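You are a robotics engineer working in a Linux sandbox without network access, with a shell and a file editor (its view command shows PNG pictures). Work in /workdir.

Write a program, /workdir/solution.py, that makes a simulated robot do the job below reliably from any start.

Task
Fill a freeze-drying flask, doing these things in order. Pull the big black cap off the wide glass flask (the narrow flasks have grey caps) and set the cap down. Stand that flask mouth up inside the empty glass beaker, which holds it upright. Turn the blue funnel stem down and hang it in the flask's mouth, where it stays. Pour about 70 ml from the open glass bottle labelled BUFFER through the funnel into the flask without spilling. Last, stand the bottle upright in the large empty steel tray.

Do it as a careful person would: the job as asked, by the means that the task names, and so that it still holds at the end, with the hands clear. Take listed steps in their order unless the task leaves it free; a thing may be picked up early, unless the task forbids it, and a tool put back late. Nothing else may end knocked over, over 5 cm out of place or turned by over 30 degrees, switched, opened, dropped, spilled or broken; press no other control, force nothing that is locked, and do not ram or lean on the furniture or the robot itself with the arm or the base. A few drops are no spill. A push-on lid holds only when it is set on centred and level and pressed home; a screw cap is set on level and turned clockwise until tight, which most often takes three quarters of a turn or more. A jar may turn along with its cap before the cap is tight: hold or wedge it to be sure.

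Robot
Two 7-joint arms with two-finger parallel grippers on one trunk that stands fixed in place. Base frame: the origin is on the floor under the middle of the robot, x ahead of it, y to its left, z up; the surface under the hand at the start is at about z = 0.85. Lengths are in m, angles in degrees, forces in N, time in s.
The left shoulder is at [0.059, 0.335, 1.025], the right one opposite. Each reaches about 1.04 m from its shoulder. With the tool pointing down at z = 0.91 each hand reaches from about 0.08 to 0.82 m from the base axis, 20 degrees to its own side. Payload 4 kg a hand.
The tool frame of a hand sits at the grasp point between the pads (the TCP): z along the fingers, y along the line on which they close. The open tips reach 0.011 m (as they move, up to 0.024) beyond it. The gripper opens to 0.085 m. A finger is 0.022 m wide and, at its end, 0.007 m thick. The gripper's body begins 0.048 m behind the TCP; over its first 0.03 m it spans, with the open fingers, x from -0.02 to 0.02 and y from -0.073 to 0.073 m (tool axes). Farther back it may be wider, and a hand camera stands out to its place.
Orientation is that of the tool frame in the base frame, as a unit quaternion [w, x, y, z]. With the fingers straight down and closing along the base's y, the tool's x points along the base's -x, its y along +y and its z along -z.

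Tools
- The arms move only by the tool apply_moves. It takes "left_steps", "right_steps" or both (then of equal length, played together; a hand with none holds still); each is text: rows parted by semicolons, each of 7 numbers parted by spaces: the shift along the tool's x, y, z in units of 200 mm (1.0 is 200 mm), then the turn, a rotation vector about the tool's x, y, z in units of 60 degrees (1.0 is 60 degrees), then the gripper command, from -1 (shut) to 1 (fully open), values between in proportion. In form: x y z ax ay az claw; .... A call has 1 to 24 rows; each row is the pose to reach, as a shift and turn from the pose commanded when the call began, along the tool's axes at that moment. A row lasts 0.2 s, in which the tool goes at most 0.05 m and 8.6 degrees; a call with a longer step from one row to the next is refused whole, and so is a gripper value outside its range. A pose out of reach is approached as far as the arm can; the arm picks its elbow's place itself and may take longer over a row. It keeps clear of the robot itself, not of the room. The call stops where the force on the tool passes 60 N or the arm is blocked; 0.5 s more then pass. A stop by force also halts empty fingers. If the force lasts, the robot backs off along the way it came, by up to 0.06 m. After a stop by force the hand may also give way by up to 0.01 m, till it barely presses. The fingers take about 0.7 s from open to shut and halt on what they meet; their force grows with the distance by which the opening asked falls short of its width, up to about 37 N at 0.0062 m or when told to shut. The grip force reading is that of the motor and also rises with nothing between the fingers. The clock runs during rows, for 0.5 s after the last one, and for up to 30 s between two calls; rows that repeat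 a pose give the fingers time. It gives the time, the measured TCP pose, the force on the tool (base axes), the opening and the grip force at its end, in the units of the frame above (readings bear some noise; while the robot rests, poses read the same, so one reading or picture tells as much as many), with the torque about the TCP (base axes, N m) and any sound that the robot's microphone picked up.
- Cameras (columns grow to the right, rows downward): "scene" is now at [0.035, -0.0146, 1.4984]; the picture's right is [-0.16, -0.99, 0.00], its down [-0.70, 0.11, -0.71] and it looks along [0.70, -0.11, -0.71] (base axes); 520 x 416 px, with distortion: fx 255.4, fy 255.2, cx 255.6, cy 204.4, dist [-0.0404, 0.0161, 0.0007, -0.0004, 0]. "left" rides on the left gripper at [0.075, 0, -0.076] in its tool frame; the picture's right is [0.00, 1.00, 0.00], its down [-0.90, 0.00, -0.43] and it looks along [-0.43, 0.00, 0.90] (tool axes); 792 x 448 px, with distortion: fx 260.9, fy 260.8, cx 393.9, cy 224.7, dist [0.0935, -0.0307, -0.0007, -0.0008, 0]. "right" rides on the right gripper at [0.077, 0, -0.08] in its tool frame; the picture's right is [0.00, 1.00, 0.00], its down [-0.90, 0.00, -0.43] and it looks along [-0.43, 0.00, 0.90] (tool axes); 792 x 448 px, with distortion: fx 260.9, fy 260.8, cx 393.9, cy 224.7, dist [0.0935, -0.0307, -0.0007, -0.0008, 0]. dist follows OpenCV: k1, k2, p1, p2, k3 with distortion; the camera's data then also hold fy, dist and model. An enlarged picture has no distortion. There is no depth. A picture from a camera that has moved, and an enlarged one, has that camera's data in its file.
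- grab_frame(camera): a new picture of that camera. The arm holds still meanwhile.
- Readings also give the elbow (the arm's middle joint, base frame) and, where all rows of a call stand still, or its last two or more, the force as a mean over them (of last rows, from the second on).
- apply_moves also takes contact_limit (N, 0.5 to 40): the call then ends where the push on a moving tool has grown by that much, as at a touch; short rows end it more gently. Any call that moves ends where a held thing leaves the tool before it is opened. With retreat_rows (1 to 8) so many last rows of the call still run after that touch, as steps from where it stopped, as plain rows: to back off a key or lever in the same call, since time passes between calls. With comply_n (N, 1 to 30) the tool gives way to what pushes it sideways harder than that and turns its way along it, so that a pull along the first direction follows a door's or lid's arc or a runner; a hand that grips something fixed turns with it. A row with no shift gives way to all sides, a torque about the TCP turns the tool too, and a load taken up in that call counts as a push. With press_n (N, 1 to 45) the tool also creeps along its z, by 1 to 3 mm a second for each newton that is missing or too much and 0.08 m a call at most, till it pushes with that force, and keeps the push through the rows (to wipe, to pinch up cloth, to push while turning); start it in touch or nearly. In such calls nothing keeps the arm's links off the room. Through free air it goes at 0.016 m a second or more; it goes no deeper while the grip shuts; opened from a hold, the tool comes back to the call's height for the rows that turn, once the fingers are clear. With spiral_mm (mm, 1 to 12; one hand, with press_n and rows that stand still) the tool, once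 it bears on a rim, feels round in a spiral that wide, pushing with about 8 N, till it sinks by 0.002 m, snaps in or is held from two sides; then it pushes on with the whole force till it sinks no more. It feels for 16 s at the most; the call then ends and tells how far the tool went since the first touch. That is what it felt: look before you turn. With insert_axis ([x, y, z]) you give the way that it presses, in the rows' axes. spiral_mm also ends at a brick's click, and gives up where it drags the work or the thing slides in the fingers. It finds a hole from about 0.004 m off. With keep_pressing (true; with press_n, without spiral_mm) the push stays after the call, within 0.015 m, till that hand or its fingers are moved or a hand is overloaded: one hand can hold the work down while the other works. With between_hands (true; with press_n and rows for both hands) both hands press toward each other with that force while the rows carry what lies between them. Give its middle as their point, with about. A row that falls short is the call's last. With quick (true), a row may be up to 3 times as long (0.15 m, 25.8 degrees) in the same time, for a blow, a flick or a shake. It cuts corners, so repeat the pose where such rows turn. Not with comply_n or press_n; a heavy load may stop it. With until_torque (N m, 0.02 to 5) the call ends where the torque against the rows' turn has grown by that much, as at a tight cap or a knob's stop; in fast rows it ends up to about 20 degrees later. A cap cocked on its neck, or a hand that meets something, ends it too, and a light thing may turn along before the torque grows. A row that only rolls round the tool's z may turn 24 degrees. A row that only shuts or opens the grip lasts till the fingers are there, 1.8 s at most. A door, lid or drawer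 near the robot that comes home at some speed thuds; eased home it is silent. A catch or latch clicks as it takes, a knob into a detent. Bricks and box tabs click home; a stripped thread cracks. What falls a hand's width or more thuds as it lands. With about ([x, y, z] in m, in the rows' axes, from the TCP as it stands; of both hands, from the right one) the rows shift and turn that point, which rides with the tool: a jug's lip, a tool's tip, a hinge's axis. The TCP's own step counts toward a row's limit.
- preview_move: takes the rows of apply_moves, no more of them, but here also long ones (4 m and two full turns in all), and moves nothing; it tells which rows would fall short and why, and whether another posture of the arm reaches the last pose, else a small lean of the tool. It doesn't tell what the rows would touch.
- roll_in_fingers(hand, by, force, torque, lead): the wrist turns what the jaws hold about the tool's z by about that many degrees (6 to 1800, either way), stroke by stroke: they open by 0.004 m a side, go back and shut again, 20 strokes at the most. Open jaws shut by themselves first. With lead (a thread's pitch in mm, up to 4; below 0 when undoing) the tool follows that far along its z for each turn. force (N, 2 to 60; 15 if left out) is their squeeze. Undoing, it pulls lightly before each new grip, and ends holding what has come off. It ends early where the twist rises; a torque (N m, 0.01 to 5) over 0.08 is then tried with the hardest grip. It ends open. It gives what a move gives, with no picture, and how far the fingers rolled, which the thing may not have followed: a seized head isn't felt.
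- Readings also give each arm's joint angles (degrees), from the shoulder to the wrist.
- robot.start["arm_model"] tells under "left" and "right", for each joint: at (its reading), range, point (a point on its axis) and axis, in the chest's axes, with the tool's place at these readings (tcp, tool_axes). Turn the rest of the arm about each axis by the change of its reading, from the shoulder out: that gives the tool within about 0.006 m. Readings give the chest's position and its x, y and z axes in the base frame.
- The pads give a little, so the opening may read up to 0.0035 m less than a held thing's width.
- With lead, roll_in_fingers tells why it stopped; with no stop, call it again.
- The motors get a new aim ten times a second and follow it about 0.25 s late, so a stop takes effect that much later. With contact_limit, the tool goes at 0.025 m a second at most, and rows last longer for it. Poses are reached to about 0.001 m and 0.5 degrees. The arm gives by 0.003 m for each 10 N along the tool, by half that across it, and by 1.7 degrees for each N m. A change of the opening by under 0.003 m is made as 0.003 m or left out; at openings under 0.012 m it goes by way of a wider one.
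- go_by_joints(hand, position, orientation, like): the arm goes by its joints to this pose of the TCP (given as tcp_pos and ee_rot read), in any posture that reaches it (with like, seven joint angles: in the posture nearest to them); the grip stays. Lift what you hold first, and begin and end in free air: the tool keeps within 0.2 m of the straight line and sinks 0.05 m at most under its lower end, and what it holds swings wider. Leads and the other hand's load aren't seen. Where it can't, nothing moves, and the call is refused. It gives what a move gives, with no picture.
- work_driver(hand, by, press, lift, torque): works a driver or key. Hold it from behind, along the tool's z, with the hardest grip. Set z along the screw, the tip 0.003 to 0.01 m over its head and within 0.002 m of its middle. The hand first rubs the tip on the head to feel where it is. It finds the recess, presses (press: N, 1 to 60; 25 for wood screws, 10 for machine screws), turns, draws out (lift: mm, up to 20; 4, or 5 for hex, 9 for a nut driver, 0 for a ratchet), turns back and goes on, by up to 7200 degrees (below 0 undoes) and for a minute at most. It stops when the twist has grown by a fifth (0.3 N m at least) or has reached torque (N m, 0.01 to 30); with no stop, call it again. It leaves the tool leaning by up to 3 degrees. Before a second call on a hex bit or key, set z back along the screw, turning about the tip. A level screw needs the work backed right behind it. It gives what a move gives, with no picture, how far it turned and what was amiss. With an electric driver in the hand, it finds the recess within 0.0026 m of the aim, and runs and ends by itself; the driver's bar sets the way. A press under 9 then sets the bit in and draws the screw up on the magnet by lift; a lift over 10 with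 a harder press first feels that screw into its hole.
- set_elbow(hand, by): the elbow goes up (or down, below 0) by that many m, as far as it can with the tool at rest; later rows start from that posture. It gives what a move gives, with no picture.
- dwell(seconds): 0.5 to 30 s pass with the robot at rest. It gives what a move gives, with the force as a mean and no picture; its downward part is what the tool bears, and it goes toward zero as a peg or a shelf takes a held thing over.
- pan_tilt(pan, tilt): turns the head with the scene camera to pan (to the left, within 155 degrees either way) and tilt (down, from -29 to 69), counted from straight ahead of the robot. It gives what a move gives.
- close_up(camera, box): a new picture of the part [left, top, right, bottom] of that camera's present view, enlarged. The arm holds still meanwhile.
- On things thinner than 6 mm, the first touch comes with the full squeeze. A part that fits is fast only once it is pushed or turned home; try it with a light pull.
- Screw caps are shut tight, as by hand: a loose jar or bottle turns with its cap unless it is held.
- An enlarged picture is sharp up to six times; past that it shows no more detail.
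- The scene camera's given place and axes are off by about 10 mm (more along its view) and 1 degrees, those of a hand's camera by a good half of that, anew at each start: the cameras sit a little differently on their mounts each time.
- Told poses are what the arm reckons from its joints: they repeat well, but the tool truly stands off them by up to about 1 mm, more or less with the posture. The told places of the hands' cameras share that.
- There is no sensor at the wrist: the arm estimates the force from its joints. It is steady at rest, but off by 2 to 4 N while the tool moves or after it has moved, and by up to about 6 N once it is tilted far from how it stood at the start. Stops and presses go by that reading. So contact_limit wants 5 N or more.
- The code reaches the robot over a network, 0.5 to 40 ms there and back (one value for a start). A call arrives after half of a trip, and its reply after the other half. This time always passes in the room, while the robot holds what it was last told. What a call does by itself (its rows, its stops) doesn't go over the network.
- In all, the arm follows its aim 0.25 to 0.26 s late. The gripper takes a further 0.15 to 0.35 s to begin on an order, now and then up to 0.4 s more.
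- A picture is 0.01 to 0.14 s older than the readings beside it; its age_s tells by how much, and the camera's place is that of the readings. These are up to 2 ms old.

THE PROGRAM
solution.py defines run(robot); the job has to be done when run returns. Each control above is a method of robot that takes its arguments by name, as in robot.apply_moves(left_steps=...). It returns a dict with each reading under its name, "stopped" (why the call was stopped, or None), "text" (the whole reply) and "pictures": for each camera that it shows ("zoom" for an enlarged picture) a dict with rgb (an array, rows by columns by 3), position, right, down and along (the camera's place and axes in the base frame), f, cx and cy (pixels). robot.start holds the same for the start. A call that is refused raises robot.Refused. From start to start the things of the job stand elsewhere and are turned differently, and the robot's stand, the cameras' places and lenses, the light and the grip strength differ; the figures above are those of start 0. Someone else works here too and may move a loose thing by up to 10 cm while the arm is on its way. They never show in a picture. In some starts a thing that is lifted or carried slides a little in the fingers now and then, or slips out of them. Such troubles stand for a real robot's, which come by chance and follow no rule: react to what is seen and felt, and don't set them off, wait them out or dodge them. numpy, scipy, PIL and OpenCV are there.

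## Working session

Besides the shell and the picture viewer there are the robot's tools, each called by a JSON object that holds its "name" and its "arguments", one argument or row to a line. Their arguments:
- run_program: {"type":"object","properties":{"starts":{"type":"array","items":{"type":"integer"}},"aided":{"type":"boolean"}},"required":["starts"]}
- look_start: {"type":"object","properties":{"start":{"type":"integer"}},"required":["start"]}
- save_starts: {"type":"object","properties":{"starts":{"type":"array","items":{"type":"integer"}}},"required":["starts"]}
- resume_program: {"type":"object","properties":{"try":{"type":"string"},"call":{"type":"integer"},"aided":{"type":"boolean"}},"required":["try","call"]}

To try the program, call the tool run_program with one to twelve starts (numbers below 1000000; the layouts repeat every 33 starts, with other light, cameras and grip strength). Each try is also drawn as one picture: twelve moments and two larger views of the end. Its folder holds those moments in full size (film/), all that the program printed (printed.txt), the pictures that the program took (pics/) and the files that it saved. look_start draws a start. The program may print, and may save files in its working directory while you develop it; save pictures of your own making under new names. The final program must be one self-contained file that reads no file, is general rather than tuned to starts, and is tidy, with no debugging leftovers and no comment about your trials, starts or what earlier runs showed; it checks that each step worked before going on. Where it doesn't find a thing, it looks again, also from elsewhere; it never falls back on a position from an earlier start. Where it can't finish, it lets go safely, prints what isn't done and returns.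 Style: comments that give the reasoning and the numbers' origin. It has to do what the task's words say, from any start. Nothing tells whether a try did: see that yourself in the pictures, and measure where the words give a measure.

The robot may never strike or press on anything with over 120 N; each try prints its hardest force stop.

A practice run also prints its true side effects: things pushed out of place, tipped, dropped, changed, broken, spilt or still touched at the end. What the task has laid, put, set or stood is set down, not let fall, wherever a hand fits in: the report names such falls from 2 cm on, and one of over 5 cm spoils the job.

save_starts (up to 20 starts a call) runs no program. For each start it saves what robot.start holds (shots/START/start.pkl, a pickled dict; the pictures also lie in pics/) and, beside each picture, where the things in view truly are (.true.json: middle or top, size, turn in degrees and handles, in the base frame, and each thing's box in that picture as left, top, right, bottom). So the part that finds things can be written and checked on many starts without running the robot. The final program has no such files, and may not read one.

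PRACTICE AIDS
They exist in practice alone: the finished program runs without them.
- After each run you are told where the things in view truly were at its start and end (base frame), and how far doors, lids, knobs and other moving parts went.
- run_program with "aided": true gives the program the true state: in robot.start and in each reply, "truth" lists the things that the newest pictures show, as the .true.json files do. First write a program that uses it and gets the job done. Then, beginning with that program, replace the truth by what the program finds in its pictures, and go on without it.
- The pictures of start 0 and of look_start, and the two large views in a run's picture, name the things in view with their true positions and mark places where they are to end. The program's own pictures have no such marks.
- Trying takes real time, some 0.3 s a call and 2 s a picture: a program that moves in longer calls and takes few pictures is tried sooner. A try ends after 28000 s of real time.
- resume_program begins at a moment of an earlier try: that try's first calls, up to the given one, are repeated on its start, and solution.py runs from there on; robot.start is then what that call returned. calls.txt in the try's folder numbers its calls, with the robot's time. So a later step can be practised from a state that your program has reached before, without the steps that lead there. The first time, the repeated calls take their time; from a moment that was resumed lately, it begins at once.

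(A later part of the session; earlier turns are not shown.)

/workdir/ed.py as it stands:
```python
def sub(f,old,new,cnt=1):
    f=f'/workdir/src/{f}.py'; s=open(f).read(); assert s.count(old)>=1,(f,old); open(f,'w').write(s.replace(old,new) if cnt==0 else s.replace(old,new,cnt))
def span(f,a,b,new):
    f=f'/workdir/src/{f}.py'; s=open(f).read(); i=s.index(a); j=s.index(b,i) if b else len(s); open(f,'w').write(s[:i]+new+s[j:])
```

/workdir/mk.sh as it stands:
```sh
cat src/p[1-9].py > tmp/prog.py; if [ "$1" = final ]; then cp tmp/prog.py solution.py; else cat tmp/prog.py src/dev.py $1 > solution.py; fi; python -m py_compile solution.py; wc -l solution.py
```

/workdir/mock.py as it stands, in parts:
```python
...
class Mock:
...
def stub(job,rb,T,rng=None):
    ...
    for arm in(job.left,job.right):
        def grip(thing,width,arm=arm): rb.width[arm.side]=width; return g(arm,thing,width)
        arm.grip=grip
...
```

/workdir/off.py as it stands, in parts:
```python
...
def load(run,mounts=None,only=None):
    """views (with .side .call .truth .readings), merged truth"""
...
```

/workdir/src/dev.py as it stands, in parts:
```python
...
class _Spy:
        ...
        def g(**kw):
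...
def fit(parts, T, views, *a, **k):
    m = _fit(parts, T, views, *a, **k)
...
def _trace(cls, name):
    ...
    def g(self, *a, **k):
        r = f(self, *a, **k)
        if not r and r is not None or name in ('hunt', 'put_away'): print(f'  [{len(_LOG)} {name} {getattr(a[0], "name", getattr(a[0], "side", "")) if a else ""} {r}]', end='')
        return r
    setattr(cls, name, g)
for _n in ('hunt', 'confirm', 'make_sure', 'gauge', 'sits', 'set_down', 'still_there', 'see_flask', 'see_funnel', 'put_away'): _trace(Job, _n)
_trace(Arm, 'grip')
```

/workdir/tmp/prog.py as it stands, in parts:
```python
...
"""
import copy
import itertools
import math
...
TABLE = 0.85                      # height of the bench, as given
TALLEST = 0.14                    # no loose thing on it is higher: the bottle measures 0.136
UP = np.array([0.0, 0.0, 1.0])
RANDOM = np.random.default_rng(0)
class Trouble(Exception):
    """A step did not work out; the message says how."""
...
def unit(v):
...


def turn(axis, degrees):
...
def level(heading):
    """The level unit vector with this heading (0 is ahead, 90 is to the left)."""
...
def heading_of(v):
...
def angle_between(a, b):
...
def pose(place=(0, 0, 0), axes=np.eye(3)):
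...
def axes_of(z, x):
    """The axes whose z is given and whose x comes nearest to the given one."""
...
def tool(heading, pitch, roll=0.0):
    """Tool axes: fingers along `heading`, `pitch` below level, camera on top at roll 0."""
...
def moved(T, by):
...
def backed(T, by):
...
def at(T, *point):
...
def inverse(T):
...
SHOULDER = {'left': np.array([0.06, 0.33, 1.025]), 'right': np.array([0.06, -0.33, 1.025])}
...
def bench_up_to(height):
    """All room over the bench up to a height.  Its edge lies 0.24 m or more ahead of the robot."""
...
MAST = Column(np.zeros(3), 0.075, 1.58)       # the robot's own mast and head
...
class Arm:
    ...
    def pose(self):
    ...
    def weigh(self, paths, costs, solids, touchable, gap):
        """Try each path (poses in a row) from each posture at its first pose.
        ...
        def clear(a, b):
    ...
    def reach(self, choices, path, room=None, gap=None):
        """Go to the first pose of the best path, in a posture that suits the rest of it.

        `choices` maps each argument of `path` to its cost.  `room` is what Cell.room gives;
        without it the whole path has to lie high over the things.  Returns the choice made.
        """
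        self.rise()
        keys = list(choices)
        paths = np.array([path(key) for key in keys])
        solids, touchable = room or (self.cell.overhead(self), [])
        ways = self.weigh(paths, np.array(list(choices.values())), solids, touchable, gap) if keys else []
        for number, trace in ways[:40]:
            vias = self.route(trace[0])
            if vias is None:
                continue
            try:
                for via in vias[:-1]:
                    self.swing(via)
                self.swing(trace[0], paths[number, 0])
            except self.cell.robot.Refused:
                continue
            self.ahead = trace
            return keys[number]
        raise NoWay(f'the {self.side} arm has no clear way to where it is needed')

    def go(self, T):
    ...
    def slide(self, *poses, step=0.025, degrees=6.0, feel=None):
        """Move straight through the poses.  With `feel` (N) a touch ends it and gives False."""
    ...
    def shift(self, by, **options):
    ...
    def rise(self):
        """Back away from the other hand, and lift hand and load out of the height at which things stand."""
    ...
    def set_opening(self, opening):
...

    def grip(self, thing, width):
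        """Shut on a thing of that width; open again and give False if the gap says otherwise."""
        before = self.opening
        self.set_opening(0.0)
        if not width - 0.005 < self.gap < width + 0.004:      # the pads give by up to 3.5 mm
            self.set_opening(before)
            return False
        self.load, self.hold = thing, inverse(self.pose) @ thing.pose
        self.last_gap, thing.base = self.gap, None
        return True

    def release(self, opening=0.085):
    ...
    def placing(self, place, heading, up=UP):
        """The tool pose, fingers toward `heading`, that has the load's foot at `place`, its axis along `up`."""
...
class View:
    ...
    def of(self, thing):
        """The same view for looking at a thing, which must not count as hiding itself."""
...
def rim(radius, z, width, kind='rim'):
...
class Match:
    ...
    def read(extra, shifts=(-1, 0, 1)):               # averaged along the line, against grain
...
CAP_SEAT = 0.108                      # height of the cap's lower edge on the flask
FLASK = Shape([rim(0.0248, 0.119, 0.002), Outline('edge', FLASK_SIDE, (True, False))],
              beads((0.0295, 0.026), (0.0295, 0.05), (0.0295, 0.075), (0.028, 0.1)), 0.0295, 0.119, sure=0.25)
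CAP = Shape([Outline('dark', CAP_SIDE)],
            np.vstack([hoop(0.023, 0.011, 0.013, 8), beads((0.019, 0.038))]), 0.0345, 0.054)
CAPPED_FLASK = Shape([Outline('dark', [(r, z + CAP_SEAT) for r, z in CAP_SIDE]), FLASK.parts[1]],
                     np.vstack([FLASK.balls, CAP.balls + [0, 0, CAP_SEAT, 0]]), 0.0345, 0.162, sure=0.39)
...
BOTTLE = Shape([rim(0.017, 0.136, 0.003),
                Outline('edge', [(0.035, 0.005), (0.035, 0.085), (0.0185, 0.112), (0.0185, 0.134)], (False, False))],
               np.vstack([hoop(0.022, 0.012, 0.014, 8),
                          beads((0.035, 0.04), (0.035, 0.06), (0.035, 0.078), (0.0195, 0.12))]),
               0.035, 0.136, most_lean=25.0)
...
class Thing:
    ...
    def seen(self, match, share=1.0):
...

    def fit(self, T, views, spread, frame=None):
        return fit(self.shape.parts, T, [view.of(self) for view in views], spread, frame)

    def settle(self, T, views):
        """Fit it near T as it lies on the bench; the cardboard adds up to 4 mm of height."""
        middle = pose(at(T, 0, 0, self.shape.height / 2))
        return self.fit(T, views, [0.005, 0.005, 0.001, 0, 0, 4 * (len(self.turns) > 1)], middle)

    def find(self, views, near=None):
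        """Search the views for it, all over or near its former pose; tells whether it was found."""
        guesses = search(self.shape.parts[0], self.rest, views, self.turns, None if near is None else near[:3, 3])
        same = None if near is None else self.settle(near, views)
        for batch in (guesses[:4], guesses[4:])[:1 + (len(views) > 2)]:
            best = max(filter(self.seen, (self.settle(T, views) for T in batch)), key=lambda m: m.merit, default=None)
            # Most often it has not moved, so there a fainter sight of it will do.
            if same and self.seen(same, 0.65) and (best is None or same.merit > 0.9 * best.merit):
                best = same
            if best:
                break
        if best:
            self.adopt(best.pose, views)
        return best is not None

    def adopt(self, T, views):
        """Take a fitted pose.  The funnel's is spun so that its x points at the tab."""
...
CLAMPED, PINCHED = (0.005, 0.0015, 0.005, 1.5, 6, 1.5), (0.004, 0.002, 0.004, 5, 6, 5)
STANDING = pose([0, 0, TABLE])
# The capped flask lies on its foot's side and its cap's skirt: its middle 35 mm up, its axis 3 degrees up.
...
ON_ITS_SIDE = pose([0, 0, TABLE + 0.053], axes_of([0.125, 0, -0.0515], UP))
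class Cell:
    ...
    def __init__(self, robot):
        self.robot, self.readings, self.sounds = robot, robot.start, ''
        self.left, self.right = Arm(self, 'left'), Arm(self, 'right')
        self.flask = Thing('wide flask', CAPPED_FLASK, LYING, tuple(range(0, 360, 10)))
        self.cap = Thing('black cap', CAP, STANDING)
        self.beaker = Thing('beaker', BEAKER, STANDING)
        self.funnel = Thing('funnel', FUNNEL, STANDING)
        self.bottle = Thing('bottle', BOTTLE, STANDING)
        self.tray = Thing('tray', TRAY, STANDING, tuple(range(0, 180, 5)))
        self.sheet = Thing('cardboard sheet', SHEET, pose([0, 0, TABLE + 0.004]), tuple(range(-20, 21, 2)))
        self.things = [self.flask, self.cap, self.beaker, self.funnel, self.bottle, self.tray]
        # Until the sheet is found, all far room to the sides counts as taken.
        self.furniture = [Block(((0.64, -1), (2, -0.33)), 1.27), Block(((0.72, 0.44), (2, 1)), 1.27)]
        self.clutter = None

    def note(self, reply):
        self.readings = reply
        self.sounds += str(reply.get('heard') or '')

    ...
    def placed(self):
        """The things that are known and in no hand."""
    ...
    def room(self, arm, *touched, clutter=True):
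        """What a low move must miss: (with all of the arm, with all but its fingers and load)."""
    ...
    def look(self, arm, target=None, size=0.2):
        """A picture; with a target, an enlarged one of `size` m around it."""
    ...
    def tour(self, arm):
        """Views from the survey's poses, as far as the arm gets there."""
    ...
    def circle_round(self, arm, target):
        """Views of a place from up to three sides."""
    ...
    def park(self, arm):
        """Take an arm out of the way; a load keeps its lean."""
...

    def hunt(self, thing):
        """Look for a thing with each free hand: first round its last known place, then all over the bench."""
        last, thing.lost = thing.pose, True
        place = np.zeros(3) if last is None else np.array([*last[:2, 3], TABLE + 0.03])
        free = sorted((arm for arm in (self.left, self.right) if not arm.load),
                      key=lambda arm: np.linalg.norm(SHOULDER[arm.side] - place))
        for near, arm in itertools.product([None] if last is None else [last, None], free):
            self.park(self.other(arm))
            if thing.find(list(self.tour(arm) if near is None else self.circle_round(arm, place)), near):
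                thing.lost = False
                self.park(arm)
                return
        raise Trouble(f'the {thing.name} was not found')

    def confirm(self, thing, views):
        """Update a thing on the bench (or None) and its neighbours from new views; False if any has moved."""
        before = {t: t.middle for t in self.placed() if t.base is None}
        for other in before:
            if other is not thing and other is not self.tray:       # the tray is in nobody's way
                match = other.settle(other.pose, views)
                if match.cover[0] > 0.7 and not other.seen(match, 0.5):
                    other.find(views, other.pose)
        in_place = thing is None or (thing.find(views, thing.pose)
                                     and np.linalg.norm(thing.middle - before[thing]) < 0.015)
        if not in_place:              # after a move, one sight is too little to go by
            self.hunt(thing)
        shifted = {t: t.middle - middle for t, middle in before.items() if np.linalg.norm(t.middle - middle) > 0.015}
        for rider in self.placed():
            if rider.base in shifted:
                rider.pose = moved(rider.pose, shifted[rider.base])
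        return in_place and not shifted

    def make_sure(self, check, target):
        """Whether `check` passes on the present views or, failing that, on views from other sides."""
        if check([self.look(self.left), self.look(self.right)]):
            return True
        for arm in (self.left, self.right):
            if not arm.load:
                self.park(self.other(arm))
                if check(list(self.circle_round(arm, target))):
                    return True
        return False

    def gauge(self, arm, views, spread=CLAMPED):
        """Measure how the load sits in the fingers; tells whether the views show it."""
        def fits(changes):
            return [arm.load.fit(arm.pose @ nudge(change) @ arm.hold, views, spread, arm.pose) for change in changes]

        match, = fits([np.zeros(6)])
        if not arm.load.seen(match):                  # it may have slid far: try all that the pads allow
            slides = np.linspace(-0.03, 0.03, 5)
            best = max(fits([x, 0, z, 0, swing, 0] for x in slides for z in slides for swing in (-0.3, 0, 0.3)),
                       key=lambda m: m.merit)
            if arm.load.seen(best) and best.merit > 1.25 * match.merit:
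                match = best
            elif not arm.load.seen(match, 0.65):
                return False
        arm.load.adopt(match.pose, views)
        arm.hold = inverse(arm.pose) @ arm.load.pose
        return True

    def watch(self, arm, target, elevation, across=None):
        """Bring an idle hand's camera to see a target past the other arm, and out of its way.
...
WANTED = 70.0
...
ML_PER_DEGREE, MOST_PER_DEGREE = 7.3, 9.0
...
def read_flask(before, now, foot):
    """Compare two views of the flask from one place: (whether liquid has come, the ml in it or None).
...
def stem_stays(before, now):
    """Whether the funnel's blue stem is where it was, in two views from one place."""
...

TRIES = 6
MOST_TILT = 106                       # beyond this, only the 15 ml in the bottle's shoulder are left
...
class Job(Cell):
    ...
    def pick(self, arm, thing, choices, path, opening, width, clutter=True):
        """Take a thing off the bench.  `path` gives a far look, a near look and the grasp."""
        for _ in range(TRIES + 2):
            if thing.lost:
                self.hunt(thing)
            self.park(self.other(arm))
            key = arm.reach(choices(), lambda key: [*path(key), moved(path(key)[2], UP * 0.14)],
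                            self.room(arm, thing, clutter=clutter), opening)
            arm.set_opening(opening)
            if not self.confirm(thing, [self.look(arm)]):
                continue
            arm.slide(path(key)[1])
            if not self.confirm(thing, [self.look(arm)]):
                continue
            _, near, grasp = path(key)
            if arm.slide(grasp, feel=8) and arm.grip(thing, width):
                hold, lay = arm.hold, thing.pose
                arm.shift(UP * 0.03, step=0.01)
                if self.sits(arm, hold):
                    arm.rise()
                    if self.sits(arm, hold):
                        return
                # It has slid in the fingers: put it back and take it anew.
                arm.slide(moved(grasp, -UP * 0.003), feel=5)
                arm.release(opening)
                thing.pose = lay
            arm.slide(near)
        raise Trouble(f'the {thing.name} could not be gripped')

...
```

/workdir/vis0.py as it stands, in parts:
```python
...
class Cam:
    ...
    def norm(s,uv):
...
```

```bash
cd /workdir
python - <<'E'
from ed import *
# ---- p4
span('p4',"    def fit(self, T, views","    def fit(self, T, views","""    def glimpsed(self, match):
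        \"\"\"Enough to believe that it is still there: a fainter first part, or a clear second one.\"\"\"
        return self.seen(match, 0.6) or ((match.cover[1:] > 0.5) & (match.scores[1:] > 0.4)).any()

""")
span('p4','''        """Fit it near T as it lies''',"    def find(",'''        """Fit it near T as it lies on the bench.  Its height is known, and must not creep from fit to fit."""
        T = moved(T, UP * (self.rest - T)[2, 3])
        middle = pose(at(T, 0, 0, self.shape.height / 2))
        return self.fit(T, views, [0.005, 0.005, 0.0005, 0, 0, 4 * (len(self.turns) > 1)], middle)

''')
sub('p4',"            # Most often it has not moved, so there a fainter sight of it will do.\n            if same and self.seen(same, 0.65) and","            if same and self.glimpsed(same) and")
# ---- p2
sub('p2',"""        ways = self.weigh(paths, np.array(list(choices.values())), solids, touchable, gap) if keys else []
""","""        # After a trouble, chance gets a say, so that the next try is made and seen from elsewhere.
        costs = np.array(list(choices.values())) + RANDOM.normal(0, 0.5 * self.cell.troubles, len(keys))
        ways = self.weigh(paths, costs, solids, touchable, gap) if keys else []
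""")
# ---- p5
sub('p5',"Thing('black cap', CAP, STANDING)","Thing('black cap', CAP, ON_SHEET)")
sub('p5',"SHEET, pose([0, 0, TABLE + 0.004]),","SHEET, ON_SHEET,")
sub('p5',"STANDING = pose([0, 0, TABLE])","STANDING, ON_SHEET = pose([0, 0, TABLE]), pose([0, 0, TABLE + 0.004])")
sub('p5',"        self.clutter = None\n","""        self.clutter = None
        self.troubles = 0                 # in the present step
        self.doubted = []                 # things to look for before the next try
        self.cleared = []                 # those that were looked for and had not moved
""")
span('p5',"    def hunt(","    def make_sure",'''    def hunt(self, thing):
        """Look for a thing with each hand: first round its last known place, then all over the bench."""
        last = thing.pose
        place = np.zeros(3) if last is None else np.array([*last[:2, 3], TABLE + 0.03])
        arms = [arm for arm in (self.left, self.right) if not arm.load] or [self.right]
        arms.sort(key=lambda arm: np.linalg.norm(SHOULDER[arm.side] - place))
        for near, arm in itertools.product([None] if last is None else [last, None], arms):
            self.park(self.other(arm))
            arm.load or arm.set_opening(0.085)
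            if thing.find(list(self.tour(arm) if near is None else self.circle_round(arm, place)), near):
                break
        else:
            raise Trouble(f'the {thing.name} was not found')
        thing.lost = False
        if last is not None and np.linalg.norm(thing.place - last[:3, 3]) < 0.015:
            self.cleared.append(thing)
        for rider in self.things:
            if rider.base is thing:
                rider.pose = moved(rider.pose, thing.place - last[:3, 3])
        self.park(arm)

    def confirm(self, thing, views):
        """Update a thing on the bench (or None) from new views, and see that its neighbours are in place."""
        for other in self.placed():
            if other is thing:
                last, middle = thing.pose, thing.middle
                if not thing.find(views, last) or np.linalg.norm(thing.middle - middle) > 0.015:
                    thing.pose = last             # after a move, one sight is too little to go by
                    self.doubted.append(thing)
            elif other.base is None and other not in (self.tray, *self.cleared):      # the tray is in nobody's way
                match = other.settle(other.pose, views)
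                if match.cover[0] > 0.7 and not other.glimpsed(match):
                    self.doubted.append(other)
        if self.doubted:
            raise Trouble(f'the {self.doubted[0].name} is not where it was')

''')
sub('p5',"            arm.load or arm.set_opening(0.085)\n","            if not arm.load:\n                arm.rise()\n                arm.set_opening(0.085)\n")
sub('p5',"elif not arm.load.seen(match, 0.65):","elif not arm.load.glimpsed(match):")
span('p6',"TRIES = 6",None,'''TRIES = 8                             # for each step
FUNNEL_SEAT = 0.055                   # the hung funnel's rim stands this far over the flask's
MOST_TILT = 108                       # beyond this, only some 6 ml in the bottle's shoulder are left


def require(condition, otherwise):
    if not condition:
        raise Trouble(otherwise)


class Job(Cell):
    """The steps.  Each raises Trouble where a check fails, and can take up from where that left it."""

    def __init__(self, robot):
        super().__init__(robot)
        self.poured = 0.0
        self.dry_tilt = 56.0              # up to this tilt nothing runs, even from a bottle three quarters full

    def attempt(self, step, *arguments):
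        """Do a step, and again after a trouble; tells whether it worked."""
        for self.troubles in range(TRIES):
            try:
                while self.doubted:
                    self.hunt(self.doubted.pop())
                step(*arguments)
                return True
            except (Trouble, self.robot.Refused) as trouble:
                print(f'Trouble: {trouble}.')
        return False

    def pick(self, arm, thing, choices, path, opening, width, clutter=True):
        """Take a thing off the bench.  `path` gives a far look, a near look and the grasp."""
        def sits():                       # within half a pad's width of where it was gripped
            return self.gauge(arm, [self.look(arm)]) and np.linalg.norm((arm.hold @ inverse(hold))[:3, 3]) < 0.012

        if thing.lost:
            self.hunt(thing)
        self.park(self.other(arm))
        key = arm.reach(choices(), lambda key: [*path(key), moved(path(key)[2], UP * 0.14)],
                        self.room(arm, thing, clutter=clutter), opening)
        arm.set_opening(opening)
        self.confirm(thing, [self.look(arm)])
        arm.slide(path(key)[1])
        self.confirm(thing, [self.look(arm)])
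        _, near, grasp = path(key)
        if arm.slide(grasp, feel=8) and arm.grip(thing, width):
            hold, lay = arm.hold, thing.pose
            arm.shift(UP * 0.03, step=0.01)
            if sits():
                arm.rise()
                if sits():
                    return
            arm.slide(moved(grasp, -UP * 0.003), feel=5)      # put it back, to take it anew
            arm.release(opening)
            thing.pose = lay
        arm.slide(near)
        raise Trouble(f'the {arm.side} hand got no good hold of the {thing.name}')

    def meet(self, grasp, opening, thing, width):
        """The right hand grips what the left holds.  `grasp` gives its pose and the way back from it."""
        left, right = self.left, self.right

        def path(_=None):
            T, back = grasp()
            return [moved(T, back * 0.13), moved(T, back * 0.06), T]

        # The hands' places to each other are fixed by design; the room must be clear.
        right.reach({0: 0}, path, ([bench_up_to(TALLEST), MAST, *self.furniture], []))
        right.set_opening(opening)
        if all(self.gauge(left, [self.look(left), self.look(right)]) and right.slide(path()[leg], feel=8)
               for leg in (1, 2)):
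            if right.grip(thing, width, left.load.pose @ pose([0, 0, CAP_SEAT * (thing is self.cap)])):
                return
        right.slide(path()[0])
        raise Trouble(f'the right hand could not take the {thing.name}')

    def aim(self, path, key, check, target, spread=CLAMPED):
        """From the path's first pose to its second, correcting for the goal and the hold as seen at both."""
        for _ in range(2):
            views = [self.look(self.left, target, 0.3), self.look(self.right)]
            check(views)
            require(self.gauge(self.right, views, spread), f'the {self.right.load.name} is not seen in the hand')
            self.right.slide(path(key)[1])

    def set_down(self, arm, T):
        """Lower the load to a pose till it touches; tells whether that was at the right height."""
        if arm.slide(moved(T, UP * 0.012), feel=6):
            arm.slide(moved(T, -UP * 0.012), step=0.004, feel=5)
        return -0.011 < (arm.pose - T)[2, 3] < 0.008

    def still_there(self, thing):
        """A last look from the left hand, before the right one lets go over a thing."""
        match = thing.settle(thing.pose, [self.look(self.left, thing.middle, 0.3)])
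        near = np.linalg.norm(match.pose[:3, 3] - thing.place) < 0.012
        return match.cover[0] < 0.25 or (near and thing.glimpsed(match))

    def put_away(self, arm):
        """Lay down what a hand holds, on a free spot of the bench, and take the hand clear."""
        if arm.load:
            rest = ON_ITS_SIDE if arm is self.right and arm.load is self.funnel else arm.load.rest
            # Spun about its own axis so that the fingers come most nearly from above.
            lay = min((rest @ pose(axes=turn(UP, spin)) @ inverse(arm.hold) for spin in range(0, 360, 15)),
                      key=lambda T: T[2, 2])

            def path(key):
                T = pose([*key[:2], 0], turn(UP, key[2])) @ lay
                return [moved(T, UP * 0.2), T, backed(T, 0.08)]

            self.park(self.other(arm))
            spots = itertools.product((0.4, 0.48), np.arange(-0.45, 0.46, 0.15), range(0, 360, 30))
            key = arm.reach(dict.fromkeys(spots, 0), path, self.room(arm))
            self.set_down(arm, path(key)[1])
            arm.release(min(arm.gap + 0.025, 0.085))
            arm.slide(backed(arm.pose, 0.08))
        self.park(arm)

    # ---- flask and cap

    def present_flask(self):
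        """Have the flask in the left hand in front of the trunk, its mouth 50 degrees up toward the right."""
        left, flask = self.left, self.flask

        def path(pitch):
            # Across the flask's middle, leaning back toward its foot for reach, so that the
            # camera looks at the cap.  Under 55 degrees the palm would meet the glass.
            axes = tool(heading_of(flask.axis), pitch)
            T = backed(pose(at(flask.pose, 0, 0, 0.06), axes), np.interp(pitch, [55, 65], [0.007, 0.003]))
            return [backed(T, 0.18), backed(T, 0.07), T]

        if left.load is not flask:
            # Open to 76 mm only: a narrow flask lies close beside it.
            self.pick(left, flask, lambda: {p: abs(p - 67) / 10 for p in (55, 60, 65, 70, 80, 90, 100)},
                      path, 0.076, 0.059, clutter=False)
        left.go(pose([0.48, 0.05, 1.14], tool(-90, math.degrees(math.atan2(left.hold[0, 2], left.hold[2, 2])) - 50)))

    def on_flask(self, height, back):
        """The right hand's grasp at this height of the flask, 40 degrees off its axis.

        The camera then looks along the axis, and the hand can stand the load up at pitch 50.
        """
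        axis = self.flask.axis
        over = unit(UP - axis * axis[2])
        fingers = -axis * math.cos(math.radians(40)) + over * math.sin(math.radians(40))
        return pose(at(self.flask.pose, 0, 0, height) - over * back, axes_of(fingers, UP))

    def pull_cap(self):
        left, right, flask, cap = self.left, self.right, self.flask, self.cap
        if right.load is not cap and flask.shape is CAPPED_FLASK:
            self.present_flask()
            self.meet(lambda: (T := self.on_flask(0.155, 0), -T[:3, 2]), 0.06, cap, 0.036)
        if flask.shape is FLASK:
            return
        seated, self.sounds = right.pose, ''
        try:
            right.shift(flask.axis * 0.036, step=0.004)       # the skirt overlaps the neck by 11 mm
        finally:
            # The bare rim shows that the cap is off, as does the sound.
            flask.shape = FLASK
            if not ('pop' in self.sounds or (left.load and self.gauge(left, [self.look(left)]))):
                flask.shape = CAPPED_FLASK
                right.slide(seated, feel=8)
                right.release(0.06)
                cap.pose, cap.lost = None, False
                right.slide(backed(right.pose, 0.13))
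        require(flask.shape is FLASK, 'the cap did not come off')
        self.gauge(right, [self.look(left), self.look(right)])
        right.shift(flask.axis * 0.05)

    def put_cap(self):
        """Stand the cap on the bare corner of the cardboard."""
        right, cap = self.right, self.cap
        spots = {(x, y): at(self.sheet.pose, x, y, 0) for x in (0.06, 0.11, 0.16, 0.21) for y in (0.07, 0.13, 0.19)}

        def path(key):
            T = right.placing(spots[key[0]], key[1])
            return [moved(T, UP * 0.18), moved(T, UP * 0.08), T]

        if right.load is cap:
            # Far from the bottle, so that the hand has room there later.
            choices = {(spot, heading): -min(np.linalg.norm(place - self.bottle.place), 0.3) / 0.05
                       for spot, place in spots.items() for heading in range(0, 91, 15)}
            key = right.reach(choices, path, self.room(right))
            self.confirm(None, [self.look(right)])
            right.slide(path(key)[1])
            require(self.set_down(right, path(key)[2]), 'the cap met something on its way down')
            right.release(0.06)
            right.shift(UP * 0.08)
        if cap.lost or not self.make_sure(lambda views: cap.find(views, cap.pose), cap.place):
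            self.hunt(cap)

    def stand_flask(self):
        left, right, flask, beaker = self.left, self.right, self.flask, self.beaker

        def path(heading):
            T = right.placing(beaker.place + UP * 0.004, heading)     # the beaker's bottom is 4 mm thick
            return [moved(T, UP * 0.17), moved(T, UP * 0.11), T]

        if flask.base is not beaker:
            if right.load is not flask:
                self.present_flask()
                # At the neck, so that the pads end 12 mm over the beaker's rim.
                self.meet(lambda: (self.on_flask(0.124, 0.004), flask.axis), 0.075, flask, 0.052)
            if left.load:
                left.release()
                left.slide(backed(left.pose, 0.15))
            self.park(left)
            # The flask may swing between the pads.  With the right hand heading forward, the left
            # camera can see that from the side.
            heading = right.reach({h: abs(h - 15) / 25 for h in range(-30, 151, 15)}, path, self.room(right, beaker))
            self.watch(left, beaker.place + UP * 0.11, 30, heading)
            self.aim(path, heading, lambda views: self.confirm(beaker, views), beaker.place + UP * 0.14)
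            require(self.set_down(right, path(heading)[2]) and self.still_there(beaker),
                    'the flask did not go into the beaker')
            right.release(0.075)
            flask.base = beaker
            right.shift(UP * 0.08)
        require(self.make_sure(self.see_flask, beaker.place + UP * 0.1), 'the flask is not seen in the beaker')

    def see_flask(self, views):
        """Update the beaker and the flask that stands in it; tells whether the flask is there."""
        beaker, flask = self.beaker, self.flask
        if not beaker.find(views, beaker.pose):
            return False
        # Only its rim is clear of the beaker's glass.
        match = fit(FLASK.parts[:1], pose(beaker.place + UP * 0.004), [view.of(flask) for view in views],
                    [0.003, 0.003, 0.0005, 0, 0, 0])
        flask.pose = match.pose
        return flask.seen(match)

    # ---- funnel

    def take_funnel(self):
        funnel = self.funnel

        def choices():
            # The right hand will pinch the wall on the side of the tool's +y: the tab must be elsewhere.
            return {(heading, pitch): (90 - pitch) / 10 + 0.5 * (tool(heading, 90)[:, 1] @ funnel.pose[:3, 0])
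                    for heading in range(-180, 180, 15) for pitch in (90, 75, 60)
                    if angle_between(tool(heading, 90)[:, 1], funnel.pose[:3, 0]) > 60}

        def path(key):
            T = pose(at(funnel.pose, 0, 0, 0.102), tool(*key))
            return [moved(T, UP * 0.18), moved(T, UP * 0.07), T]

        self.pick(self.left, funnel, choices, path, 0.05, 0.018)

    def pass_funnel(self):
        """Have the funnel in the right hand, pinched by its wall."""
        left, right, funnel = self.left, self.right, self.funnel

        def grasp():
            # The wall on the robot's side, 6 mm in from the rim.  Between the pads it comes to
            # lie 32 degrees off the axis.
            out = unit(np.cross(UP, funnel.axis))
            wall = funnel.axis * math.cos(math.radians(32)) - out * math.sin(math.radians(32))
            return pose(at(funnel.pose, 0, 0, 0.003) + out * 0.0555 + wall * 0.006, axes_of(wall, UP)), -wall

        if right.load is not funnel:
            if left.load is not funnel:
                self.take_funnel()
            pitch = math.degrees(math.atan2(-left.hold[0, 2], -left.hold[2, 2]))      # that holds it level
            left.go(pose([0.52, 0.16, 1.17], tool(-70, pitch)))
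            self.meet(grasp, 0.043, funnel, 0.008)
        if left.load:
            left.release(0.05)
            left.slide(backed(left.pose, 0.1))
            self.gauge(right, [self.look(left), self.look(right)], PINCHED)
            left.slide(backed(left.pose, 0.05))

    def hang_funnel(self):
        left, right, funnel, flask, beaker = self.left, self.right, self.funnel, self.flask, self.beaker

        def path(heading):
            # It is let go 3 mm over its seat: pushed home, it would tip flask and beaker.
            T = right.placing(at(flask.pose, 0, 0, FLASK.height + FUNNEL_SEAT + 0.003), heading, -UP)
            return [moved(T, UP * 0.115), moved(T, UP * 0.08), T, backed(T, 0.06)]

        def check(views):
            self.confirm(beaker, views)
            require(self.see_flask(views), 'the flask is not seen in the beaker')

        self.pass_funnel()
        self.park(left)
        heading = right.reach(dict.fromkeys(range(-90, 211, 15), 0), path, self.room(right, beaker, flask))
        self.watch(left, beaker.place + UP * 0.13, 30, heading)
        self.aim(path, heading, check, beaker.place + UP * 0.17, PINCHED)
        right.slide(path(heading)[2], feel=6)
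        require((right.pose - path(heading)[2])[2, 3] < 0.005 and self.still_there(beaker),
                'the funnel did not go into the flask')
        right.release(0.024)
        funnel.base = beaker
        right.slide(backed(right.pose, 0.06), step=0.01)
        if not self.make_sure(self.see_funnel, funnel.middle):
            funnel.base, funnel.lost = None, True
            raise Trouble('the funnel did not stay in the flask')

    def see_funnel(self, views):
        """Update the hung funnel; tells whether it sits in the flask's mouth."""
        funnel, mouth = self.funnel, at(self.flask.pose, 0, 0, FLASK.height)
        match = funnel.fit(funnel.pose, views, [0.003, 0.003, 0.003, 5, 5, 0], pose(mouth))
        if not funnel.seen(match, 0.8) or np.linalg.norm(at(match.pose, 0, 0, FUNNEL_SEAT) - mouth) > 0.014:
            return False
        funnel.adopt(match.pose, views)
        return True

    # ---- bottle

    def take_bottle(self):
        bottle = self.bottle

        def path(key):
            # At 54 mm, near the middle of its weight, and a little short of its axis for the palm's sake.
            T = pose(at(bottle.pose, 0, 0, 0.054) - 0.003 * level(key[0]), tool(*key))
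            back = level(key[0])
            return [moved(T, UP * 0.15 - back * 0.11), moved(T, UP * 0.04 - back * 0.075), T]

        if self.right.load is not bottle:
            choices = {(heading, pitch): (pitch - 24) / 8 for heading in range(-75, 166, 15) for pitch in (24, 30, 36)}
            self.pick(self.right, bottle, lambda: choices, path, 0.085, 0.07)

    def pouring(self, key, tilt):
        """The tool pose that has the bottle tilted over the funnel.

        `key` holds the fingers' heading, the way of the tilt from there, and extra height.  The lip
        closes in on the funnel as the bottle's belly swings up; the stream's arc takes up the last 18 mm.
        """
        heading, toward, extra = key
        way = level(heading + toward)
        lip = (self.funnel.place - way * np.interp(tilt, [0, 30, 50, 70], [0.115, 0.07, 0.025, 0.018])
               + UP * (extra + np.interp(tilt, [0, 30, 50, 70, 85, 100], [0.125, 0.09, 0.064, 0.04, 0.026, 0.02])))
        upright = self.right.placing(-UP * BOTTLE.height - way * 0.0185, heading)
        return pose(lip, turn(np.cross(UP, way), tilt)) @ upright

    def pour(self):
        left, right = self.left, self.right

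        def path(key):
            return [self.pouring(key, tilt) for tilt in (0, 30, 50, 70, 85, MOST_TILT)]

        def check():
            views = [self.look(left), self.look(right)]
            self.confirm(self.beaker, views)
            require(self.see_funnel(views), 'the funnel is not seen in the flask')
            require(self.gauge(right, views), 'the bottle is not seen in the hand')

        if self.poured > WANTED - 6:      # a trouble came when it was all but done
            return
        require(self.dry_tilt < MOST_TILT - 4, f'the bottle gave only about {self.poured:.0f} ml')
        self.take_bottle()
        self.park(left)
        key = right.reach({(h, t, e): e / 0.01 + (90 - abs(t)) / 50 for h in range(-15, 151, 15)
                           for t in (90, 65, -65, -90) for e in (0, 0.01)}, path, self.room(right))
        self.watch(left, self.flask.place + UP * 0.03, 26)
        check()
        try:
            right.slide(*path(key)[:3], degrees=4)
            check()
            self.dose(key)
        finally:
            # Back slowly at first, so that the stream breaks off over the funnel.
            tilt = angle_between(self.bottle.axis, UP)
            if right.load and tilt > 10:
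                right.slide(self.pouring(key, tilt - 8), degrees=1.5)
                right.slide(*(self.pouring(key, t) for t in (85, 70, 50, 30, 0) if t < tilt - 8), degrees=4)

    def dose(self, key):
        """Tilt on in steps, each too small to overshoot, and read the flask after each."""
        left, right, foot = self.left, self.right, self.flask.place
        before = self.look(left, foot + UP * 0.035, 0.11)
        tilt, running = self.dry_tilt, False
        right.slide(*(self.pouring(key, t) for t in (70, 85, tilt) if t <= tilt), degrees=2)
        while self.poured < WANTED - 2.5:
            require(tilt < MOST_TILT, 'the bottle is empty')
            step = float(np.clip((WANTED - self.poured) / MOST_PER_DEGREE, 0.4, 3.0 if running else 4.0))
            tilt += step
            right.slide(self.pouring(key, tilt), degrees=1)
            # The stream takes some seconds to die down, which matters only near the end.
            self.note(self.robot.dwell(seconds=8 if self.poured > 35 else 4 if running else 2))
            now = self.look(left, foot + UP * 0.035, 0.11)
            require(stem_stays(before, now), 'the funnel has moved')
            wet, amount = read_flask(before, now, foot)
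            # Where the level cannot be read, the bottle's geometry tells; at the first
            # sight of liquid, it has run for half a step on average.
            guess = self.poured + ML_PER_DEGREE * step * (1 if running else 0.5 * wet)
            self.poured = guess if amount is None or amount < self.poured - 10 else amount
            self.dry_tilt, running = tilt - 4, running or wet
            running and print('%.1f:%s' % (tilt, '%.0f' % amount if amount else 'w'), end=' ')

    def put_bottle(self):
        left, right, bottle, tray = self.left, self.right, self.bottle, self.tray

        def path(heading):
            T = right.placing(tray.place + UP * 0.001, heading)
            return [moved(T, UP * 0.18), moved(T, UP * 0.045), T, moved(T, UP * 0.04 - level(heading) * 0.075)]

        def stands_in_tray(views):
            if not (bottle.find(views, bottle.pose) and tray.find(views, tray.pose)):
                return False
            # The tray's floor is 190 by 110 mm, and the bottle 70 mm wide.
            return (abs(at(inverse(tray.pose), *bottle.place)[:2]) < [0.062, 0.022]).all()

        self.take_bottle()
        self.park(left)
        heading = right.reach(dict.fromkeys(range(-75, 166, 15), 0), path, self.room(right, tray))
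        self.watch(left, tray.place, 45, heading)
        self.aim(path, heading, lambda views: self.confirm(tray, views[:1]), tray.place + UP * 0.06)
        require(self.set_down(right, path(heading)[2]) and self.still_there(tray), 'the bottle missed the tray')
        right.release()
        right.slide(path(heading)[3], step=0.01)
        require(self.make_sure(stands_in_tray, tray.place), 'the bottle does not stand well in the tray')


def run(robot):
    job = Job(robot)
    steps = [(job.survey, 'finding the things'), (job.pull_cap, 'pulling the cap off'),
             (job.put_cap, 'setting the cap down'), (job.stand_flask, 'standing the flask in the beaker'),
             (job.hang_funnel, 'hanging the funnel in the flask'), (job.pour, 'pouring 70 ml'),
             (job.put_bottle, 'standing the bottle in the tray')]
    while steps and job.attempt(steps[0][0]):
        del steps[0]
    job.doubted.clear()
    for arm in (job.right, job.left):
        if not job.attempt(job.put_away, arm):
            print(f'The {arm.side} hand could not be taken clear.')
    if steps:
        print('Not done:', '; '.join(name for _, name in steps))
    else:
        print(f'Done; the flask holds about {job.poured:.0f} ml.')
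''')
sub('p6',"arm.slide(grasp, feel=8) and arm.grip(thing, width):","arm.slide(grasp, feel=8) and arm.grip(thing, width, thing.pose):")
sub('p2','''    def grip(self, thing, width):
        """Shut on a thing of that width; open again and give False if the gap says otherwise."""''','''    def grip(self, thing, width, T):
        """Shut on a thing of that width at pose T; open again and give False if the gap says otherwise."""''')
sub('p2',"""inverse(self.pose) @ thing.pose
        self.last_gap, thing.base = self.gap, None""","""inverse(self.pose) @ T
        self.last_gap, thing.pose = self.gap, T""")
s=open('src/dev.py').read()
s=s.replace("'confirm', ","").replace("'sits', ","").replace("name in ('hunt', 'put_away')","name == 'hunt'").replace(", 'put_away')",")")
s+='''
_init = Trouble.__init__
def _ti(self, m): _init(self, f'{m} @{len(_LOG)}')
Trouble.__init__ = _ti
'''
open('src/dev.py','w').write(s)
s=open('mock.py').read()
s=s.replace("def grip(thing,width,arm=arm): rb.width[arm.side]=width; return g(arm,thing,width)","def grip(thing,width,T,arm=arm): rb.width[arm.side]=width; return g(arm,thing,width,T)")
open('mock.py','w').write(s)
E
sh mk.sh; python mock.py 0 1 6 -m
```

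```text
1863 solution.py
0 ok ('tray', array([ 0.47, -0.1 ,  0.85])) [(25, -105, 0.29), (25, -120, 0.36), (26, -121, 0.38), (61, -120, 0.33)] t 267 calls 116 cpu 10
1 ok ('beaker', array([0.49, 0.01, 0.85])) [(25, -105, 0.29), (23, -90, 0.28), (26, -121, 0.38), (49, -120, 0.33)] t 257 calls 112 cpu 11
6 ok ('beaker', array([ 0.63, -0.16,  0.85])) [(25, -105, 0.29), (23, -90, 0.28), (26, -46, 0.38), (40, -90, 0.52)] t 275 calls 122 cpu 11
```

```bash
cd /workdir && python - <<'E'
from ed import *
span('p6',"        if right.load is not cap and flask.shape is CAPPED_FLASK:","    def put_cap","""        if flask.shape is FLASK:
            return
        self.present_flask()
        self.meet(lambda: (T := self.on_flask(0.155, 0), -T[:3, 2]), 0.06, cap, 0.036)
        seated, self.sounds = right.pose, ''
        with contextlib.suppress(Trouble):                    # what came of the pull is checked next
            right.shift(flask.axis * 0.036, step=0.004)       # the skirt overlaps the neck by 11 mm
        flask.shape = FLASK
        if not (self.gauge(left, [self.look(left)]) or 'pop' in self.sounds):     # neither bare rim nor sound
            flask.shape = CAPPED_FLASK
            if right.load:
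                right.slide(seated, feel=8)
            right.release(0.06)
            cap.pose, cap.lost = None, False
            right.slide(backed(right.pose, 0.13))
            raise Trouble('the cap did not come off')
        right.shift(flask.axis * 0.05)
        if right.load:
            self.gauge(right, [self.look(left), self.look(right)])

""")
sub('p1',"import copy\n","import contextlib\nimport copy\n")
E
sh mk.sh; python mock.py 7
```

```text
1863 solution.py
7 ok  [(25, -105, 0.29), (23, -90, 0.28), (26, -151, 0.38), (49, -135, 0.33)] t 266 calls 115 cpu 11
```

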